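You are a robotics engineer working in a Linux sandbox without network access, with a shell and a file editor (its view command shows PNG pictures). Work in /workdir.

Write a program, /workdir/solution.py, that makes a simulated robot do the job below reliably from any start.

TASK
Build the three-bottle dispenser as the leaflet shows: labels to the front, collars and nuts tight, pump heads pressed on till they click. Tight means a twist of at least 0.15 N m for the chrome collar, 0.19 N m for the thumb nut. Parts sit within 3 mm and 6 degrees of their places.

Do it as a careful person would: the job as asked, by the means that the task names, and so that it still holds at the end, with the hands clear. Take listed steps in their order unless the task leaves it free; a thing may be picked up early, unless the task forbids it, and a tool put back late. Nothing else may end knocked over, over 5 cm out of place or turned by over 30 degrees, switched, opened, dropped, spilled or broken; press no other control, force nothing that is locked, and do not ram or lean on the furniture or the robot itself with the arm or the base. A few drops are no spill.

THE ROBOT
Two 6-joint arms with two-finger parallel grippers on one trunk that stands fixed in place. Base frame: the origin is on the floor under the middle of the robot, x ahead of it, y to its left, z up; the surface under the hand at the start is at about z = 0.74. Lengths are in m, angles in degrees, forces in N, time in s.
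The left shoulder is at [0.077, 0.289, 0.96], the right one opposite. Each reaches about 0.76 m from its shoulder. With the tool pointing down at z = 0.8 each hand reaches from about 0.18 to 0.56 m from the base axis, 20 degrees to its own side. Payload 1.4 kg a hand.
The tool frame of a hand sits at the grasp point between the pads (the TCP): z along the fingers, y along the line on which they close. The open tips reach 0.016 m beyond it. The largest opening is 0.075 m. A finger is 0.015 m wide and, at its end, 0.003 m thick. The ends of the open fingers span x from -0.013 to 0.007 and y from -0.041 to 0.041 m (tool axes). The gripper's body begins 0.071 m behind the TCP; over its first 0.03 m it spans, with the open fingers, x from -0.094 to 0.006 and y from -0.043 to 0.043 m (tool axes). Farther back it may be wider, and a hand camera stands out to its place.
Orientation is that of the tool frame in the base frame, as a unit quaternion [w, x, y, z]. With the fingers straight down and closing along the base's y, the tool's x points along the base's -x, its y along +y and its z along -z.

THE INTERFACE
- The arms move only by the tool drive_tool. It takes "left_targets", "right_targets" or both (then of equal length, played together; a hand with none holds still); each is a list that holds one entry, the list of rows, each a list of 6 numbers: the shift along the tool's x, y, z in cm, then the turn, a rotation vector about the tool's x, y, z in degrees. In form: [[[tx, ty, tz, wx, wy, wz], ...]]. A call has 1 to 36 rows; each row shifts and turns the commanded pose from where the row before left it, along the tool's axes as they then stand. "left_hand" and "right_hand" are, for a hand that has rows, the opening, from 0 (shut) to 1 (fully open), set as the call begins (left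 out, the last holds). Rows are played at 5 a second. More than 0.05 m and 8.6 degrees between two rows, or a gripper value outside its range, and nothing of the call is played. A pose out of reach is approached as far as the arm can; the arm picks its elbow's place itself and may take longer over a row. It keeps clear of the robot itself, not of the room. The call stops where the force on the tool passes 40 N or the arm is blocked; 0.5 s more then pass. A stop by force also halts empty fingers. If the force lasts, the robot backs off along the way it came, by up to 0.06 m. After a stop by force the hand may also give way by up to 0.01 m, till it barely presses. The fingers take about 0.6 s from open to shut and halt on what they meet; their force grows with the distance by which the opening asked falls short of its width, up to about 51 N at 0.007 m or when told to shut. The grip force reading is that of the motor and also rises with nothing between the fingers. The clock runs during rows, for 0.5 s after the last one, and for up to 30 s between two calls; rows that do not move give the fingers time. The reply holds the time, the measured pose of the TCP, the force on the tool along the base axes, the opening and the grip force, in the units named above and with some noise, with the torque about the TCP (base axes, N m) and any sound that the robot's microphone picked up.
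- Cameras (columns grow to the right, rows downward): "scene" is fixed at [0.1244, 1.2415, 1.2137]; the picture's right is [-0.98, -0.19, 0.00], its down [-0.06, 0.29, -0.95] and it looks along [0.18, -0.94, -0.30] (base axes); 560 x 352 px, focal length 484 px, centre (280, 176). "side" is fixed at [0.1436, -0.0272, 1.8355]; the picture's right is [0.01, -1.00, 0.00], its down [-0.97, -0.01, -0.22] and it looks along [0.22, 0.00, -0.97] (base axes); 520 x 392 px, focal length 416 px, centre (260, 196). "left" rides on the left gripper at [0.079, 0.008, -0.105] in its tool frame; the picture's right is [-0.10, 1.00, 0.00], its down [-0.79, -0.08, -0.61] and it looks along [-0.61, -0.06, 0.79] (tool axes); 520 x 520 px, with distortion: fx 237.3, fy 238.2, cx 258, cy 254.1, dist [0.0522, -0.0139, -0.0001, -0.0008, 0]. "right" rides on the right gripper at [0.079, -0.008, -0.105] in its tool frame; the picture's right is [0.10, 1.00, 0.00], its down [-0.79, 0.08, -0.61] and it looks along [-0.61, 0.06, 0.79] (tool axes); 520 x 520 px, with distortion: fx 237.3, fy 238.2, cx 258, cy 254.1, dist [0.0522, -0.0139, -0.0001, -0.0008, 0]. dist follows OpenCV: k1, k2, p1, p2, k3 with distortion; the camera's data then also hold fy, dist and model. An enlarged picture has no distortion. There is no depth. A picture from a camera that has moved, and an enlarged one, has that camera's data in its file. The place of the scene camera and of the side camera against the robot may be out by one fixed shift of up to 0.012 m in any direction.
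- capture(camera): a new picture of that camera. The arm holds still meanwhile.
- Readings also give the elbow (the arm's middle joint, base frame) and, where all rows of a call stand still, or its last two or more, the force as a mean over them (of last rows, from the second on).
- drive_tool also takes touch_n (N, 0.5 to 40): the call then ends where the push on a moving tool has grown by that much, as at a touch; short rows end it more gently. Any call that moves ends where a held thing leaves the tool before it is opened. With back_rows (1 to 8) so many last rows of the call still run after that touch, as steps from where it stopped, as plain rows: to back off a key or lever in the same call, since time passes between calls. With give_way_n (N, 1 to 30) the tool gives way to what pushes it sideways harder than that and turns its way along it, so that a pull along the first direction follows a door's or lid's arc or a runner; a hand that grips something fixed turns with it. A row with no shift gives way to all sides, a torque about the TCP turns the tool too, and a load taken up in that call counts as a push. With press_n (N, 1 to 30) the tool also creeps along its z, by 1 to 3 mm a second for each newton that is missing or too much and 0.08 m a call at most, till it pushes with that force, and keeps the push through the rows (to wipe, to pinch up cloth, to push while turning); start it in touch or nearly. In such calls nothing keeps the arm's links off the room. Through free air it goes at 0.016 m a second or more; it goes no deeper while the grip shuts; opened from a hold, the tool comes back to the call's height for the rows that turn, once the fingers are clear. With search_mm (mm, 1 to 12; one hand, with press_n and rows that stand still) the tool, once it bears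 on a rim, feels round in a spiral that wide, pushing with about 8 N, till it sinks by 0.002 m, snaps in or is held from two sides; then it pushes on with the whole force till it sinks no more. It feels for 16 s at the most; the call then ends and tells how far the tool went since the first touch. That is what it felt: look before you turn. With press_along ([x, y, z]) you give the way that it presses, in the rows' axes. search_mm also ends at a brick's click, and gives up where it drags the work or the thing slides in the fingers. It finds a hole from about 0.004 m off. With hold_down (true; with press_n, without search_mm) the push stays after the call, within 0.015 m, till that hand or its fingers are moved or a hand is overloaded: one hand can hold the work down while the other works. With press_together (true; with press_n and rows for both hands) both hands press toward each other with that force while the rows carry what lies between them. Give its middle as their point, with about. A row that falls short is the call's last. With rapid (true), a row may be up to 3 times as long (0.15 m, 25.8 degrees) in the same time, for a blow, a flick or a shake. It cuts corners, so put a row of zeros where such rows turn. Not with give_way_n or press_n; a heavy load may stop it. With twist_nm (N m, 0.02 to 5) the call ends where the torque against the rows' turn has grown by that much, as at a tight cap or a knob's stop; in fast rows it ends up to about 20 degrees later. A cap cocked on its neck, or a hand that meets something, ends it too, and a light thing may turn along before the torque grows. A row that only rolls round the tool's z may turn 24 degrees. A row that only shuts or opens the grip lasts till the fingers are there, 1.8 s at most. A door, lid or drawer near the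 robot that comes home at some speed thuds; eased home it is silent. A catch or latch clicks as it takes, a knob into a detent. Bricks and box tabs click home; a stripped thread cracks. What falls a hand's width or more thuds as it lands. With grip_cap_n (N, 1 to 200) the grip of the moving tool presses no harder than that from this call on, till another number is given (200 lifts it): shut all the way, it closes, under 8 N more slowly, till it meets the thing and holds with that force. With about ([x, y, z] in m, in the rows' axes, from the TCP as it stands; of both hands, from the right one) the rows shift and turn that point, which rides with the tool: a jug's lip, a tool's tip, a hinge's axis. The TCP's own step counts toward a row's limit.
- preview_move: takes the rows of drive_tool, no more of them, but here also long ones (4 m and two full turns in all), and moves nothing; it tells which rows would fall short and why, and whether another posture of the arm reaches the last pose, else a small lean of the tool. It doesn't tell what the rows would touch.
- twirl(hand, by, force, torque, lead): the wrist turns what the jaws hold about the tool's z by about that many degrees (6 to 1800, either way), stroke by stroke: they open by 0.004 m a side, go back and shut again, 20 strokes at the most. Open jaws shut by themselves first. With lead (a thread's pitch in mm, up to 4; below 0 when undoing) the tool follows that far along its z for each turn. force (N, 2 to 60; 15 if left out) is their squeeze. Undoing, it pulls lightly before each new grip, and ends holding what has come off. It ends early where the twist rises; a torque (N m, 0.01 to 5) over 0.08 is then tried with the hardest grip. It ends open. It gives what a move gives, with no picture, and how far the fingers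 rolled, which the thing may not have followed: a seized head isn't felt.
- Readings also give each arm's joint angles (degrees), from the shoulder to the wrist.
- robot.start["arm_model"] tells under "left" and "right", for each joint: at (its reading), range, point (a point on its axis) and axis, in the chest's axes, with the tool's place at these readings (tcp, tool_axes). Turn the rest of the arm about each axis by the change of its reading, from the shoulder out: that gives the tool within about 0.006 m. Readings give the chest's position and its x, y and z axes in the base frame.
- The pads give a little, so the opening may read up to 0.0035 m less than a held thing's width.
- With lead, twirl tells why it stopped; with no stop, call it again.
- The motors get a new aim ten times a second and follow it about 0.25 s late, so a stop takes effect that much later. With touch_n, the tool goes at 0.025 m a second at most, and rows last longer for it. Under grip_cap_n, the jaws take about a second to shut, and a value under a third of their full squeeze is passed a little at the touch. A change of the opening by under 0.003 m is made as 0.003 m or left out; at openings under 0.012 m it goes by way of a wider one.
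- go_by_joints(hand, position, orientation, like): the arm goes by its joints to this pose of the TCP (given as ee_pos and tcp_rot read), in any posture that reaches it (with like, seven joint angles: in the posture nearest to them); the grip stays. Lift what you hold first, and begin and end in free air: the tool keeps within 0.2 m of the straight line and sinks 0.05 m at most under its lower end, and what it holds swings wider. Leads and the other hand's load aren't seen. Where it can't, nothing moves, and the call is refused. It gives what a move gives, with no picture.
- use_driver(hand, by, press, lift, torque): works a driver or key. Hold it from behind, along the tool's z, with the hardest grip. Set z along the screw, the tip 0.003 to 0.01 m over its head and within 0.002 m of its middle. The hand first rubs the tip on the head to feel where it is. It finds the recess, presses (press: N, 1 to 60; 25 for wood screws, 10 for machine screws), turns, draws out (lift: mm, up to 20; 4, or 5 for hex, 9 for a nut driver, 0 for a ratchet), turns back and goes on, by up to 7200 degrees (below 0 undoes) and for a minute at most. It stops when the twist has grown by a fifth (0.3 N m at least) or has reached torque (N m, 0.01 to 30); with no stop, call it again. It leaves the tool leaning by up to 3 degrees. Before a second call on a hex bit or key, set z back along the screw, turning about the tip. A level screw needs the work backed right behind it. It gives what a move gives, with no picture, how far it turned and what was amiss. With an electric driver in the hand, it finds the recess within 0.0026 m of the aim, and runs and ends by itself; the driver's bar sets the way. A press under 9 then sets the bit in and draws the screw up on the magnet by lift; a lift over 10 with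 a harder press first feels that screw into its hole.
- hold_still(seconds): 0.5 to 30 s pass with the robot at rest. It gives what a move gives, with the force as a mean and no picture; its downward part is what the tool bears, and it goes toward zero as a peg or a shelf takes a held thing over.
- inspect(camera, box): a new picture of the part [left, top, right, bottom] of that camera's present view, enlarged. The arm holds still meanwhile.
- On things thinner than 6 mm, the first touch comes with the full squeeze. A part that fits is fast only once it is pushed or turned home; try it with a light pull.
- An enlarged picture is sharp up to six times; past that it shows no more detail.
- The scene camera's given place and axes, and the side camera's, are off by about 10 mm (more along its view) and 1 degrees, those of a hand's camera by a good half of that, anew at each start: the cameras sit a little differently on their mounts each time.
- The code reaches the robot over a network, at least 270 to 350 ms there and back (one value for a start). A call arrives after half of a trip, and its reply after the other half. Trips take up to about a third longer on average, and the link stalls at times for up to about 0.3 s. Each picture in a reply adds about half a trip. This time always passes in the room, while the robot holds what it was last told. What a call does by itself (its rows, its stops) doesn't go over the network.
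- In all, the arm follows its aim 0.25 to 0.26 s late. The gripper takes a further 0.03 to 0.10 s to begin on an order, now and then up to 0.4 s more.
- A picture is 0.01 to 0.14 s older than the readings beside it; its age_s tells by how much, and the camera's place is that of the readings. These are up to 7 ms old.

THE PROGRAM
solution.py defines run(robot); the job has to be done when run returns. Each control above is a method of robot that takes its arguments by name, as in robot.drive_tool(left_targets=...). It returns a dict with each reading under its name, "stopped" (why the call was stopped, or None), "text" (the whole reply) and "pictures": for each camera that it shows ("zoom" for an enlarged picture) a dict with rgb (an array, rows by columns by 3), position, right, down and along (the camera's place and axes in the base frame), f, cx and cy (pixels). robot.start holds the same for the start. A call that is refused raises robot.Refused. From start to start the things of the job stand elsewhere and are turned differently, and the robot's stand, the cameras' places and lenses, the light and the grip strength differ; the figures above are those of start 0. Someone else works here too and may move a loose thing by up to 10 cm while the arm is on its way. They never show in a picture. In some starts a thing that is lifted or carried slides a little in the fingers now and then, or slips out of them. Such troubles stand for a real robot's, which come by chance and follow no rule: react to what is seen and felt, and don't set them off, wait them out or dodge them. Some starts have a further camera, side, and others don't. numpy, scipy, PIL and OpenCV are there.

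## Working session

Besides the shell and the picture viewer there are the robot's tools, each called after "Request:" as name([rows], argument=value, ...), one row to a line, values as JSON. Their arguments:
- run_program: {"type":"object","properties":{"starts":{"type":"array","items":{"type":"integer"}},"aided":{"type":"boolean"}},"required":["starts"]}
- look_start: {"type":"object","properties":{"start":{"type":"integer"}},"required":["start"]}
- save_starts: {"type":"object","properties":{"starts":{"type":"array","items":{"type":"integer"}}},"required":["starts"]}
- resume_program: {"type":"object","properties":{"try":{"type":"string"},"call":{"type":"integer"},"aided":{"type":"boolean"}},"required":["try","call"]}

Start 0 reads:
time: 0.0
left_ee_pos: [0.3191, 0.0969, 0.9745]
left_tcp_rot: [0.0, 0.004, 1.0, -0.005]
left_force: [-0.6, 0.5, 0.3]
left_wrist_torque: [0.01, 0.01, -0.01]
left_gripper_width: 0.0751
left_finger_force: 0.0
left_joint angles: [33.7, 20.3, 0.0, 81.9, 77.6, 89.5, 33.2]
left_elbow: [0.153, 0.2379, 1.208]
right_ee_pos: [0.2591, -0.4679, 0.9735]
right_tcp_rot: [-0.005, 0.004, 1.0, -0.002]
right_force: [0.1, 0.3, 0.3]
right_wrist_torque: [0.0, -0.01, 0.02]
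right_gripper_width: 0.0751
right_finger_force: 0.1
right_joint angles: [-34.4, 5.4, 0.0, 100.4, 74.5, 90.5, -33.9]
right_elbow: [0.097, -0.325, 1.2231]
chest position: [-0.0, -0.0, 0.96]
chest axes: [[1.0, 0.0, 0.0], [0.0, 1.0, 0.0], [0.0, 0.0, 1.0]]
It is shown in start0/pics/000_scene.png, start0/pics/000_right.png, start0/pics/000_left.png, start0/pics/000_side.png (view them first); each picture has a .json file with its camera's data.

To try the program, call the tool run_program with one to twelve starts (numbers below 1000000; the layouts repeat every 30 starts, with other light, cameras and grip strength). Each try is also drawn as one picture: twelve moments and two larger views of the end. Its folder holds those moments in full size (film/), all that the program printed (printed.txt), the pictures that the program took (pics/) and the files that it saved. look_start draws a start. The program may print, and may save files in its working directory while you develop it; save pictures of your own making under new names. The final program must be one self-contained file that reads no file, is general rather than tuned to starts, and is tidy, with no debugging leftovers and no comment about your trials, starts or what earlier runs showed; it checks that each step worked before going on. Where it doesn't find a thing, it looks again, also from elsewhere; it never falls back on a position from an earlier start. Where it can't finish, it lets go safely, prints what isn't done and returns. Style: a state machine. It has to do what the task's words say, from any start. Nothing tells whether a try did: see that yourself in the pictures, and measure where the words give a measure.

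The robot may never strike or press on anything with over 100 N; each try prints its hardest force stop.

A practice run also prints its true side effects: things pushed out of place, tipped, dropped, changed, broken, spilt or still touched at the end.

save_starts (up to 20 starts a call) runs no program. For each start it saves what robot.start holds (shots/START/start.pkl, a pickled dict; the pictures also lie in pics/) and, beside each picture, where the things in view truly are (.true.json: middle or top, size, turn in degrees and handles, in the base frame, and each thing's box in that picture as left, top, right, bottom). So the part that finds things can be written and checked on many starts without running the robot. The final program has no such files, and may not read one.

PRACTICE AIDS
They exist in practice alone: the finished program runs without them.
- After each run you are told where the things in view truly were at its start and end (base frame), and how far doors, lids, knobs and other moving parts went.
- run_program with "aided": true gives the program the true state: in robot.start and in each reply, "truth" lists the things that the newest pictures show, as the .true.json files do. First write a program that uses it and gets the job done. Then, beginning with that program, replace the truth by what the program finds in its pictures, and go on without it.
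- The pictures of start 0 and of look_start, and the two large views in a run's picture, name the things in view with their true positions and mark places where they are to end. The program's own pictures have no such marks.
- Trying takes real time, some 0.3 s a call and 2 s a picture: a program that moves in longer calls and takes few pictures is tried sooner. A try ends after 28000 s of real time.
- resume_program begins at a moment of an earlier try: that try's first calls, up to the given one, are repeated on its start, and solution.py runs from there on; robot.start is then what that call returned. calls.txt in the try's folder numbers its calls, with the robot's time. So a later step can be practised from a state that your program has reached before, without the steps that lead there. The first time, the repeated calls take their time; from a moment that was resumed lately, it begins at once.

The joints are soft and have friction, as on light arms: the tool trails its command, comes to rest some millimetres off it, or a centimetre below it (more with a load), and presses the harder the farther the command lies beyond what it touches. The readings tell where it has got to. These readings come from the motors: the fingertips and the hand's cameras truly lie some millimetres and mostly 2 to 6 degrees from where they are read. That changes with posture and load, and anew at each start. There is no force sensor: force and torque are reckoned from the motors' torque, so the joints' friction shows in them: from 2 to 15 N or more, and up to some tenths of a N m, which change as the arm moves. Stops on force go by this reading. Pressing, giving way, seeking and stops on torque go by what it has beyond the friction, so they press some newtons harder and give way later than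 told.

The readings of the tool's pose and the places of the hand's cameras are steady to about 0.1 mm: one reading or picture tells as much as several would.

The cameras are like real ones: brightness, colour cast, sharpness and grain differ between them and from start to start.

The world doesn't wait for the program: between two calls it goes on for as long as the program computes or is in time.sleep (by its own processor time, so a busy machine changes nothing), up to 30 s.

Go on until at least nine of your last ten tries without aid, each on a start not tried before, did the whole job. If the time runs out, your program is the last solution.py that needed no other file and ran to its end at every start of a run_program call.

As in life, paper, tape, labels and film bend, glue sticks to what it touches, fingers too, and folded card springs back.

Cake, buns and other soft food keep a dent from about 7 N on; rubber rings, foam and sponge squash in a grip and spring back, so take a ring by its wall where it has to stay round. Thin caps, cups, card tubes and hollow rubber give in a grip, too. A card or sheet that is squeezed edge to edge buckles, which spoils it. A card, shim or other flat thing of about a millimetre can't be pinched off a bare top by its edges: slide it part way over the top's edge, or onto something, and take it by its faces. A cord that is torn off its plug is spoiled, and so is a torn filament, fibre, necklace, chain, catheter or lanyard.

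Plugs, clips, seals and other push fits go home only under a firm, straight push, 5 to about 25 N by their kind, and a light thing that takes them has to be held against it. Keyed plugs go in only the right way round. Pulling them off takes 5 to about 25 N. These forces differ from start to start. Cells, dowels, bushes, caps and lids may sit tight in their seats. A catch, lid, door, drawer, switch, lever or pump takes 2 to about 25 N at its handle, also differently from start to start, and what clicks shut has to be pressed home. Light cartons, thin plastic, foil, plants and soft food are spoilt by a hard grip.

```bash
cd /workdir; ls -laR . | head -50; cat start0/pics/*.json; nproc; free -g; python3 -V
```

```text
.:
total 16
drwxr-xr-x  4 agent agent 4096 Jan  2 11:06 .
drwxr-xr-x 22 root  root  4096 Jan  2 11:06 ..
drwxr-xr-x  2 agent agent 4096 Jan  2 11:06 pics
drwxr-xr-x  3 agent agent 4096 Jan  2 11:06 start0

./pics:
total 8
drwxr-xr-x 2 agent agent 4096 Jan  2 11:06 .
drwxr-xr-x 4 agent agent 4096 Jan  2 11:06 ..

./start0:
total 12
drwxr-xr-x 3 agent agent 4096 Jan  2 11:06 .
drwxr-xr-x 4 agent agent 4096 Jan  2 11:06 ..
drwxr-xr-x 2 agent agent 4096 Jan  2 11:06 pics

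./start0/pics:
total 1352
drwxr-xr-x 2 agent agent   4096 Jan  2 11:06 .
drwxr-xr-x 3 agent agent   4096 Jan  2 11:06 ..
-rw-r--r-- 1 agent agent    279 Jan  1  1970 000_left.json
-rw-r--r-- 1 agent agent 424033 Jan  1  1970 000_left.png
-rw-r--r-- 1 agent agent    280 Jan  1  1970 000_right.json
-rw-r--r-- 1 agent agent 379713 Jan  1  1970 000_right.png
-rw-r--r-- 1 agent agent    198 Jan  1  1970 000_scene.json
-rw-r--r-- 1 agent agent 277152 Jan  1  1970 000_scene.png
-rw-r--r-- 1 agent agent    198 Jan  1  1970 000_side.json
-rw-r--r-- 1 agent agent 273359 Jan  1  1970 000_side.png
{"position": [0.2409, 0.1058, 1.0788], "right": [0.1061, 0.9943, -0.0088], "down": [0.7864, -0.0785, 0.6127], "along": [0.6086, -0.0719, -0.7903], "f": 237.3, "cx": 258.0, "cy": 254.1, "fy": 238.2, "dist": [0.0522, -0.0139, -0.0001, -0.0008, 0], "model": "radial", "age_s": 0.03}{"position": [0.1801, -0.4742, 1.0808], "right": [-0.0887, 0.9961, -0.0013], "down": [0.7933, 0.0714, 0.6047], "along": [0.6023, 0.0525, -0.7966], "f": 237.3, "cx": 258.0, "cy": 254.1, "fy": 238.2, "dist": [0.0522, -0.0139, -0.0001, -0.0008, 0], "model": "radial", "age_s": 0.049}{"position": [0.1244, 1.2415, 1.2137], "right": [-0.9816, -0.1908, 0.0], "down": [-0.0573, 0.2947, -0.9539], "along": [0.182, -0.9363, -0.3002], "f": 483.6, "cx": 280.0, "cy": 176.0, "age_s": 0.023}{"position": [0.1436, -0.0272, 1.8355], "right": [0.0127, -0.9999, 0.0], "down": [-0.9749, -0.0124, -0.2223], "along": [0.2223, 0.0028, -0.975], "f": 415.5, "cx": 260.0, "cy": 196.0, "age_s": 0.053}2
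               total        used        free      shared  buff/cache   available
Mem:               3           0           3           0           0           3
Swap:              0           0           0
Python 3.13.15
```

View /workdir/start0/pics/000_scene.png

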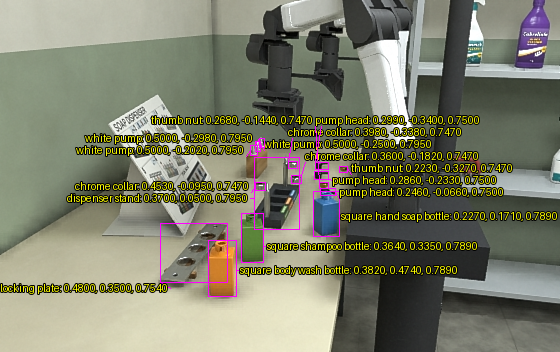

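View /workdir/start0/pics/000_right.png

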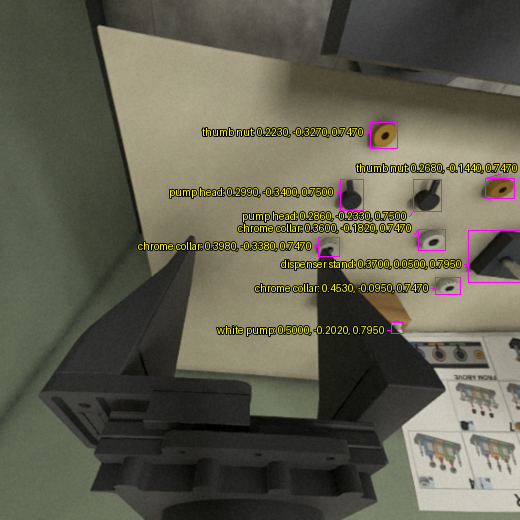

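View /workdir/start0/pics/000_left.png

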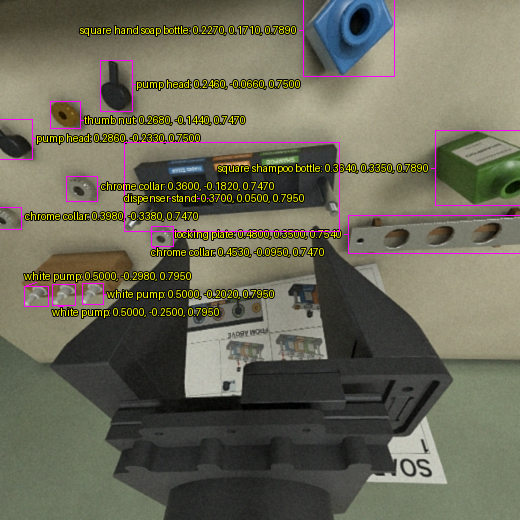

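View /workdir/start0/pics/000_side.png

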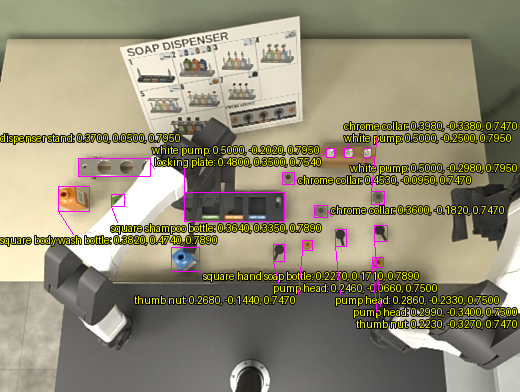

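Request:
save_starts(starts=[0,1,2,3,4,5,6,7,8,9,10,11,12,13,14,15,16,17,18,19])

```text
shots/0: start.pkl, pics/000_scene.true.json, pics/000_right.true.json, pics/000_left.true.json, pics/000_side.true.json
shots/1: start.pkl, pics/000_scene.true.json, pics/000_right.true.json, pics/000_left.true.json, pics/000_side.true.json
shots/2: start.pkl, pics/000_scene.true.json, pics/000_right.true.json, pics/000_left.true.json, pics/000_side.true.json
shots/3: start.pkl, pics/000_scene.true.json, pics/000_right.true.json, pics/000_left.true.json, pics/000_side.true.json
shots/4: start.pkl, pics/000_scene.true.json, pics/000_right.true.json, pics/000_left.true.json, pics/000_side.true.json
shots/5: start.pkl, pics/000_scene.true.json, pics/000_right.true.json, pics/000_left.true.json, pics/000_side.true.json
shots/6: start.pkl, pics/000_scene.true.json, pics/000_right.true.json, pics/000_left.true.json, pics/000_side.true.json
shots/7: start.pkl, pics/000_scene.true.json, pics/000_right.true.json, pics/000_left.true.json, pics/000_side.true.json
shots/8: start.pkl, pics/000_scene.true.json, pics/000_right.true.json, pics/000_left.true.json, pics/000_side.true.json
shots/9: start.pkl, pics/000_scene.true.json, pics/000_right.true.json, pics/000_left.true.json, pics/000_side.true.json
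shots/10: start.pkl, pics/000_scene.true.json, pics/000_right.true.json, pics/000_left.true.json, pics/000_side.true.json
shots/11: start.pkl, pics/000_scene.true.json, pics/000_right.true.json, pics/000_left.true.json, pics/000_side.true.json
shots/12: start.pkl, pics/000_scene.true.json, pics/000_right.true.json, pics/000_left.true.json, pics/000_side.true.json
shots/13: start.pkl, pics/000_scene.true.json, pics/000_right.true.json, pics/000_left.true.json, pics/000_side.true.json
shots/14: start.pkl, pics/000_scene.true.json, pics/000_right.true.json, pics/000_left.true.json, pics/000_side.true.json
shots/15: start.pkl, pics/000_scene.true.json, pics/000_right.true.json, pics/000_left.true.json, pics/000_side.true.json
shots/16: start.pkl, pics/000_scene.true.json, pics/000_right.true.json, pics/000_left.true.json, pics/000_side.true.json
shots/17: start.pkl, pics/000_scene.true.json, pics/000_right.true.json, pics/000_left.true.json, pics/000_side.true.json
shots/18: start.pkl, pics/000_scene.true.json, pics/000_right.true.json, pics/000_left.true.json, pics/000_side.true.json
shots/19: start.pkl, pics/000_scene.true.json, pics/000_right.true.json, pics/000_left.true.json, pics/000_side.true.json
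```

```bash
cd /workdir; cat > solution.py <<'E'
import numpy as np, pickle
from PIL import Image
def run(robot):
    s=robot.start
    print({k:v for k,v in s.items() if k not in('pictures',)})
    print(dir(robot))
    r=robot.inspect(camera='side',box=[115,10,305,145])
    print(r['text']); print({k:(v if k!='rgb' else v.shape) for k,v in r['pictures']['zoom'].items()})
    r=robot.inspect(camera='side',box=[115,35,215,110])
    r=robot.inspect(camera='side',box=[205,15,305,90])
    r=robot.inspect(camera='side',box=[205,70,305,145])
    r=robot.inspect(camera='side',box=[180,170,300,240])
    r=robot.inspect(camera='side',box=[270,130,400,280])
    r=robot.inspect(camera='scene',box=[150,120,370,310])
    r=robot.inspect(camera='left',box=[120,120,350,250])
E
```

```text
(no output)
```

Request:
run_program(starts=[0], aided=true)

```text
start 0: the program ran to its end; ended at 4 s after 8 calls; force stops 0; side effects: none; picture: runs/002_start0/film.png
truly, at the start (base frame, m): square shampoo bottle middle [0.364, 0.335, 0.789], turned -71.0 degrees; white pump middle [0.5, -0.202, 0.795], turned -90.0 degrees; square body wash bottle middle [0.382, 0.474, 0.789], turned 12.0 degrees; white pump middle [0.5, -0.25, 0.795], turned -90.0 degrees; square hand soap bottle middle [0.227, 0.171, 0.789], turned -53.0 degrees; white pump middle [0.5, -0.298, 0.795], turned -90.0 degrees; locking plate middle [0.48, 0.35, 0.754], turned -90.0 degrees; chrome collar middle [0.453, -0.095, 0.747], turned 56.0 degrees; pump head middle [0.246, -0.066, 0.75], turned -116.0 degrees; chrome collar middle [0.36, -0.182, 0.747], turned -69.0 degrees; pump head middle [0.286, -0.233, 0.75], turned -78.0 degrees; chrome collar middle [0.398, -0.338, 0.747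], turned -56.0 degrees; pump head middle [0.299, -0.34, 0.75], turned -63.0 degrees; thumb nut middle [0.268, -0.144, 0.747], turned -102.0 degrees; thumb nut middle [0.223, -0.327, 0.747], turned -134.0 degrees; dispenser stand middle [0.37, 0.05, 0.795], turned -90.0 degrees
truly, at the end (base frame, m): square shampoo bottle middle [0.364, 0.335, 0.789], turned -71.0 degrees; white pump middle [0.5, -0.202, 0.795], turned -90.0 degrees; square body wash bottle middle [0.382, 0.474, 0.789], turned 12.0 degrees; white pump middle [0.5, -0.25, 0.795], turned -90.0 degrees; square hand soap bottle middle [0.227, 0.171, 0.789], turned -53.0 degrees; white pump middle [0.5, -0.298, 0.795], turned -90.0 degrees; locking plate middle [0.48, 0.35, 0.754], turned -90.0 degrees; chrome collar middle [0.453, -0.095, 0.747], turned 56.0 degrees; pump head middle [0.246, -0.066, 0.75], turned -116.0 degrees; chrome collar middle [0.36, -0.182, 0.747], turned -69.0 degrees; pump head middle [0.286, -0.233, 0.75], turned -78.0 degrees; chrome collar middle [0.398, -0.338, 0.747], turned -56.0 degrees; pump head middle [0.299, -0.34, 0.75], turned -63.0 degrees; thumb nut middle [0.268, -0.144, 0.747], turned -102.0 degrees; thumb nut middle [0.223, -0.327, 0.747], turned -134.0 degrees; dispenser stand middle [0.37, 0.05, 0.795], turned -90.0 degrees
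[0.223, -0.327, 0.747], 'size': [0.026, 0.026, 0.014], 'yaw': -134.0, 'tilt': 0, 'foot_top_z': [0.74, 0.754]}, {'name': 'dispenser stand', 'centre': [0.37, 0.05, 0.795], 'size': [0.264, 0.076, 0.11], 'yaw': -90.0, 'tilt': 0, 'foot_top_z': [0.74, 0.85]}], 'arm_model': {'left': {'at': [33.68, 20.31, 0.0, 81.85, 77.55, 89.52, 33.17], 'range': [[-148.0, 173.0], [-88.0, 118.0], [0.0, 0.0], [2.0, 175.0], [-88.0, 88.0], [2.0, 178.0], [-118.0, 118.0]], 'point': [[0.06, 0.3, -0.0409], [0.0766, 0.2889, 0.0], [0.0766, 0.2889, 0.0], [0.1529, 0.2381, 0.2476], [0.3627, 0.0983, 0.2546], [0.3959, 0.0762, 0.1808], [0.363, 0.0977, 0.1453]], 'axis': [[0.0, 0.0, -1.0], [0.5545, 0.8322, 0.0], [0.0, 0.0, 0.0], [0.5545, 0.8322, 0.0], [0.5545, 0.8322, 0.0], [0.8322, -0.5545, 0.005], [0.0005, 0.0098, 1.0]], 'slides': [False, False, False, False, False, False, False], 'tcp': [0.319, 0.0969, 0.0144], 'tool_axes': [[-1.0, 0.0089, 0.0004], [0.0088, 0.9999, -0.0098], [-0.0005, -0.0098, -1.0]]}, 'right': {'at': [-34.43, 5.44, 0.0, 100.42, 74.51, 90.45, -33.91], 'range': [[-148.0, 173.0], [-88.0, 118.0], [0.0, 0.0], [2.0, 175.0], [-88.0, 88.0], [2.0, 178.0], [-118.0, 118.0]], 'point': [[0.06, -0.3, -0.0409], [0.0765, -0.3113, 0.0], [0.0765, -0.3113, 0.0], [0.0972, -0.3254, 0.2628], [0.3051, -0.4679, 0.2536], [0.3373, -0.49, 0.1793], [0.3043, -0.4678, 0.1443]], 'axis': [[0.0, 0.0, 1.0], [0.5653, 0.8249, 0.0], [0.0, 0.0, 0.0], [0.5653, 0.8249, 0.0], [0.5653, 0.8249, 0.0], [-0.8248, 0.5653, 0.0064], [-0.0098, -0.0029, -0.9999]], 'slides': [False, False, False, False, False, False, False], 'tcp': [0.2591, -0.4678, 0.0137], 'tool_axes': [[-0.9999, 0.009, 0.0098], [0.009, 1.0, -0.003], [-0.0098, -0.0029, -0.9999]]}}}
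['Refused', '__class__', '__copy__', '__deepcopy__', '__delattr__', '__dict__', '__dir__', '__doc__', '__eq__', '__firstlineno__', '__format__', '__ge__', '__getattr__', '__getattribute__', '__getstate__', '__gt__', '__hash__', '__init__', '__init_subclass__', '__le__', '__lt__', '__module__', '__ne__', '__new__', '__reduce__', '__reduce_ex__', '__repr__', '__setattr__', '__sizeof__', '__static_attributes__', '__str__', '__subclasshook__', '__weakref__', '_answer', '_n', 'start']
2.74 times; it has an f, cx and cy of its own
{'position': array([ 0.1436, -0.0272,  1.8355]), 'right': array([ 0.0127, -0.9999,  0.    ]), 'down': array([-0.9749, -0.0124, -0.2223]), 'along': array([ 0.2223,  0.0028, -0.975 ]), 'f': 1137.2, 'cx': 396.8, 'cy': 520.3, 'age_s': 0.043, 'rgb': (392, 520, 3)}
```

```bash
cd /workdir; ls -R runs/002_start0; cat runs/002_start0/printed.txt | head -c 6000; cat runs/002_start0/calls.txt; ls shots/0 shots/0/pics; cat shots/0/pics/000_side.true.json
```

```text
runs/002_start0:
calls.txt
film
film.png
pics
printed.txt
solution.py

runs/002_start0/film:
00_0s.png
01_0s.png
02_0s.png
03_0s.png
04_0s.png
05_0s.png
06_4s.png
07_4s.png
08_4s.png
09_4s.png
10_4s.png
11_4s.png

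runs/002_start0/pics:
000_left.json
000_left.png
000_right.json
000_right.png
000_scene.json
000_scene.png
000_side.json
000_side.png
001_zoom.json
001_zoom.png
002_zoom.json
002_zoom.png
003_zoom.json
003_zoom.png
004_zoom.json
004_zoom.png
005_zoom.json
005_zoom.png
006_zoom.json
006_zoom.png
007_zoom.json
007_zoom.png
008_zoom.json
008_zoom.png
{'stopped': None, 'text': 'time: 0.0\nleft_ee_pos: [0.3191, 0.0969, 0.9745]\nleft_tcp_rot: [0.0, 0.004, 1.0, -0.005]\nleft_force: [-0.6, 0.5, 0.3]\nleft_wrist_torque: [0.01, 0.01, -0.01]\nleft_gripper_width: 0.0751\nleft_finger_force: 0.0\nleft_joint angles: [33.7, 20.3, 0.0, 81.9, 77.6, 89.5, 33.2]\nleft_elbow: [0.153, 0.2379, 1.208]\nright_ee_pos: [0.2591, -0.4679, 0.9735]\nright_tcp_rot: [-0.005, 0.004, 1.0, -0.002]\nright_force: [0.1, 0.3, 0.3]\nright_wrist_torque: [0.0, -0.01, 0.02]\nright_gripper_width: 0.0751\nright_finger_force: 0.1\nright_joint angles: [-34.4, 5.4, 0.0, 100.4, 74.5, 90.5, -33.9]\nright_elbow: [0.097, -0.325, 1.2231]\nchest position: [-0.0, -0.0, 0.96]\nchest axes: [[1.0, 0.0, 0.0], [0.0, 1.0, 0.0], [0.0, 0.0, 1.0]]', 'time': 0.0, 'left_ee_pos': [0.3191, 0.0969, 0.9745], 'left_tcp_rot': [0.0, 0.004, 1.0, -0.005], 'left_force': [-0.6, 0.5, 0.3], 'left_wrist_torque': [0.01, 0.01, -0.01], 'left_gripper_width': 0.0751, 'left_finger_force': 0.0, 'left_joint angles': [33.7, 20.3, 0.0, 81.9, 77.6, 89.5, 33.2], 'left_elbow': [0.153, 0.2379, 1.208], 'right_ee_pos': [0.2591, -0.4679, 0.9735], 'right_tcp_rot': [-0.005, 0.004, 1.0, -0.002], 'right_force': [0.1, 0.3, 0.3], 'right_wrist_torque': [0.0, -0.01, 0.02], 'right_gripper_width': 0.0751, 'right_finger_force': 0.1, 'right_joint angles': [-34.4, 5.4, 0.0, 100.4, 74.5, 90.5, -33.9], 'right_elbow': [0.097, -0.325, 1.2231], 'chest position': [-0.0, -0.0, 0.96], 'chest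 axes': [[1.0, 0.0, 0.0], [0.0, 1.0, 0.0], [0.0, 0.0, 1.0]], 'truth': [{'name': 'square shampoo bottle', 'centre': [0.364, 0.335, 0.789], 'size': [0.044, 0.044, 0.098], 'yaw': -71.0, 'tilt': 0, 'foot_top_z': [0.74, 0.838]}, {'name': 'white pump', 'centre': [0.5, -0.202, 0.795], 'size': [0.022, 0.022, 0.098], 'yaw': -90.0, 'tilt': 0, 'foot_top_z': [0.746, 0.844]}, {'name': 'square body wash bottle', 'centre': [0.382, 0.474, 0.789], 'size': [0.044, 0.044, 0.098], 'yaw': 12.0, 'tilt': 0, 'foot_top_z': [0.74, 0.838]}, {'name': 'white pump', 'centre': [0.5, -0.25, 0.795], 'size': [0.022, 0.022, 0.098], 'yaw': -90.0, 'tilt': 0, 'foot_top_z': [0.746, 0.844]}, {'name': 'square hand soap bottle', 'centre': [0.227, 0.171, 0.789], 'size': [0.044, 0.044, 0.098], 'yaw': -53.0, 'tilt': 0, 'foot_top_z': [0.74, 0.838]}, {'name': 'white pump', 'centre': [0.5, -0.298, 0.795], 'size': [0.022, 0.022, 0.098], 'yaw': -90.0, 'tilt': 0, 'foot_top_z': [0.746, 0.844]}, {'name': 'locking plate', 'centre': [0.48, 0.35, 0.754], 'size': [0.264, 0.05, 0.004], 'yaw': -90.0, 'tilt': 0, 'foot_top_z': [0.752, 0.756]}, {'name': 'chrome collar', 'centre': [0.453, -0.095, 0.747], 'size': [0.032, 0.032, 0.015], 'yaw': 56.0, 'tilt': 0, 'foot_top_z': [0.74, 0.755]}, {'name': 'pump head', 'centre': [0.246, -0.066, 0.75], 'size': [0.026, 0.045, 0.021], 'yaw': -116.0, 'tilt': 0, 'foot_top_z': [0.74, 0.761]}, {'name': 'chrome collar', 'centre': [0.36, -0.182, 0.747], 'size': [0.032, 0.032, 0.015], 'yaw': -69.0, 'tilt': 0, 'foot_top_z': [0.74, 0.755]}, {'name': 'pump head', 'centre': [0.286, -0.233, 0.75], 'size': [0.026, 0.045, 0.021], 'yaw': -78.0, 'tilt': 0, 'foot_top_z': [0.74, 0.761]}, {'name': 'chrome collar', 'centre': [0.398, -0.338, 0.747], 'size': [0.032, 0.032, 0.015], 'yaw': -56.0, 'tilt': 0, 'foot_top_z':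 [0.74, 0.755]}, {'name': 'pump head', 'centre': [0.299, -0.34, 0.75], 'size': [0.026, 0.045, 0.021], 'yaw': -63.0, 'tilt': 0, 'foot_top_z': [0.74, 0.761]}, {'name': 'thumb nut', 'centre': [0.268, -0.144, 0.747], 'size': [0.026, 0.026, 0.014], 'yaw': -102.0, 'tilt': 0, 'foot_top_z': [0.74, 0.754]}, {'name': 'thumb nut', 'centre': [0.223, -0.327, 0.747], 'size': [0.026, 0.026, 0.014], 'yaw': -134.0, 'tilt': 0, 'foot_top_z': [0.74, 0.754]}, {'name': 'dispenser stand', 'centre': [0.37, 0.05, 0.795], 'size': [0.264, 0.076, 0.11], 'yaw': -90.0, 'tilt': 0, 'foot_top_z': [0.74, 0.85]}], 'arm_model': {'left': {'at': [33.68, 20.31, 0.0, 81.85, 77.55, 89.52, 33.17], 'range': [[-148.0, 173.0], [-88.0, 118.0], [0.0, 0.0], [2.0, 175.0], [-88.0, 88.0], [2.0, 178.0], [-118.0, 118.0]], 'point': [[0.06, 0.3, -0.0409], [0.0766, 0.2889, 0.0], [0.0766, 0.2889, 0.0], [0.1529, 0.2381, 0.2476], [0.3627, 0.0983, 0.2546], [0.3959, 0.0762, 0.1808], [0.363, 0.0977, 0.1453]], 'axis': [[0.0, 0.0, -1.0], [0.5545, 0.8322, 0.0], [0.0, 0.0, 0.0], [0.5545, 0.8322, 0.0], [0.5545, 0.8322, 0.0], [0.8322, -0.5545, 0.005], [0.0005, 0.0098, 1.0]], 'slides': [False, False, False, False, False, False, False], 'tcp': [0.319, 0.0969, 0.0144], 'tool_axes': [[-1.0, 0.0089, 0.0004], [0.0088, 0.9999, -0.0098], [-0.0005, -0.0098, -1.0]]}, 'right': {'at': [-34.43, 5.44, 0.0, 100.42, 74.51, 90.45, -33.91], 'range': [[-148.0, 173.0], [-88.0, 118.0], [0.0, 0.0], [2.0, 175.0], [-88.0, 88.0], [2.0, 178.0], [-118.0, 118.0]], 'point': [[0.06, -0.3, -0.0409], [0.0765, -0.3113, 0.0], [0.0765, -0.3113, 0.0], [0.0972, -0.3254, 0.2628], [0.3051, -0.4679, 0.2536], [0.3373, -0.49, 0.1793], [0.3043, -0.4678, 0.1443]], 'axis': [[0.0, 0.0, 1.0], [0.5653, 0.8249, 0.0], [0.0, 0.0, 0.0], [0.5653, 0.8249, 0.0], [0.5653, 0.8249, 0.0], [-0.8248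, 0.5653, 0.0064], [-0.0098, -0.0029, -0.9999]], 'slides': [False, False, False, False, False, False, False], 'tcp': [0.2591, -0.4678, 0.0137], 'tool_axes': [[-0.9999, 0.009, 0.0098], [0.009, 1.0, -0.003], [-0.0098, -0.0029, -0.9999]]}}}
['Refused', '__class__', '__copy__', '__deepcopy__', '__delattr__', '__dict__', '__dir__', '__doc__', '__eq__', '__firstlineno__', '__format__', '__ge__', '__getattr__', '__getattribute__', '__getstate__', '__gt__', '__hash__', '__init__', '__init_subclass__', '__le__', '__lt__', '__module__', '__ne__', '__new__', '__reduce__', '__reduce_ex__', '__repr__', '__setattr__', '__sizeof__', '__static_attributes__', '__str__', '__subclasshook__', '__weakref__', '_answer', '_n', 'start']
2.74 times; it has an f, cx and cy of its own
{'position': array([ 0.1436, -0.0272,  1.8355]), 'right': array([ 0.0127, -0.9999,  0.    ]), 'down': array([-0.9749, -0.0124, -0.2223]), 'along': array([ 0.2223,  0.00281 0.2 s inspect
2 0.7 s inspect
3 1.1 s inspect
4 1.6 s inspect
5 2.1 s inspect
6 2.6 s inspect
7 3.1 s inspect
8 3.5 s inspect
shots/0:
pics
start.pkl

shots/0/pics:
000_left.json
000_left.png
000_left.true.json
000_right.json
000_right.png
000_right.true.json
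000_scene.json
000_scene.png
000_scene.true.json
000_side.json
000_side.png
000_side.true.json
{"time_s": 0.0, "things": [{"name": "square shampoo bottle", "centre": [0.364, 0.335, 0.789], "size": [0.044, 0.044, 0.098], "yaw": -71.0, "tilt": 0, "foot_top_z": [0.74, 0.838], "box": [111, 194, 124, 206]}, {"name": "white pump", "centre": [0.5, -0.202, 0.795], "size": [0.022, 0.022, 0.098], "yaw": -90.0, "tilt": 0, "foot_top_z": [0.746, 0.844], "box": [326, 148, 334, 157]}, {"name": "square body wash bottle", "centre": [0.382, 0.474, 0.789], "size": [0.044, 0.044, 0.098], "yaw": 12.0, "tilt": 0, "foot_top_z": [0.74, 0.838], "box": [58, 186, 89, 211]}, {"name": "white pump", "centre": [0.5, -0.25, 0.795], "size": [0.022, 0.022, 0.098], "yaw": -90.0, "tilt": 0, "foot_top_z": [0.746, 0.844], "box": [344, 148, 353, 157]}, {"name": "square hand soap bottle", "centre": [0.227, 0.171, 0.789], "size": [0.044, 0.044, 0.098], "yaw": -53.0, "tilt": 0, "foot_top_z": [0.74, 0.838], "box": [171, 247, 199, 271]}, {"name": "white pump", "centre": [0.5, -0.298, 0.795], "size": [0.022, 0.022, 0.098], "yaw": -90.0, "tilt": 0, "foot_top_z": [0.746, 0.844], "box": [363, 148, 371, 157]}, {"name": "locking plate", "centre": [0.48, 0.35, 0.754], "size": [0.264, 0.05, 0.004], "yaw": -90.0, "tilt": 0, "foot_top_z": [0.752, 0.756], "box": [78, 158, 150, 176]}, {"name": "chrome collar", "centre": [0.453, -0.095, 0.747], "size": [0.032, 0.032, 0.015], "yaw": 56.0, "tilt": 0, "foot_top_z": [0.74, 0.755], "box": [282, 172, 294, 184]}, {"name": "pump head", "centre": [0.246, -0.066, 0.75], "size": [0.026, 0.045, 0.021], "yaw": -116.0, "tilt": 0, "foot_top_z": [0.74, 0.761], "box": [273, 244, 284, 261]}, {"name": "chrome collar", "centre": [0.36, -0.182, 0.747], "size": [0.032, 0.032, 0.015], "yaw": -69.0,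 "tilt": 0, "foot_top_z": [0.74, 0.755], "box": [314, 205, 327, 217]}, {"name": "pump head", "centre": [0.286, -0.233, 0.75], "size": [0.026, 0.045, 0.021], "yaw": -78.0, "tilt": 0, "foot_top_z": [0.74, 0.761], "box": [335, 229, 346, 246]}, {"name": "chrome collar", "centre": [0.398, -0.338, 0.747], "size": [0.032, 0.032, 0.015], "yaw": -56.0, "tilt": 0, "foot_top_z": [0.74, 0.755], "box": [371, 191, 384, 204]}, {"name": "pump head", "centre": [0.299, -0.34, 0.75], "size": [0.026, 0.045, 0.021], "yaw": -63.0, "tilt": 0, "foot_top_z": [0.74, 0.761], "box": [374, 225, 387, 241]}, {"name": "thumb nut", "centre": [0.268, -0.144, 0.747], "size": [0.026, 0.026, 0.014], "yaw": -102.0, "tilt": 0, "foot_top_z": [0.74, 0.754], "box": [302, 240, 312, 250]}, {"name": "thumb nut", "centre": [0.223, -0.327, 0.747], "size": [0.026, 0.026, 0.014], "yaw": -134.0, "tilt": 0, "foot_top_z": [0.74, 0.754], "box": [372, 257, 383, 267]}, {"name": "dispenser stand", "centre": [0.37, 0.05, 0.795], "size": [0.264, 0.076, 0.11], "yaw": -90.0, "tilt": 0, "foot_top_z": [0.74, 0.85], "box": [184, 192, 284, 221]}]}
```

```bash
cd /workdir; cat > mont.py <<'E'
import sys
from PIL import Image, ImageDraw
def mont(files,out,cols=2,scale=1.0):
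    ims=[Image.open(f).convert('RGB') for f in files]
    ims=[i.resize((int(i.width*scale),int(i.height*scale)),Image.LANCZOS) for i in ims]
    w=max(i.width for i in ims);h=max(i.height for i in ims)
    rows=(len(ims)+cols-1)//cols
    M=Image.new('RGB',(w*cols,h*rows))
    for k,i in enumerate(ims):
        ImageDraw.Draw(i).text((2,2),'/'.join(files[k].split('/')[-3:]),fill=(255,0,0))
        M.paste(i,(k%cols*w,k//cols*h))
    M.save(out)
if __name__=='__main__':
    mont(sys.argv[4:],sys.argv[1],int(sys.argv[2]),float(sys.argv[3]))
E
python3 mont.py /tmp/a.png 2 1.5 runs/002_start0/pics/00[1-4]_zoom.png; python3 mont.py /tmp/b.png 2 1.5 runs/002_start0/pics/00[5-8]_zoom.png
```

```text
(no output)
```

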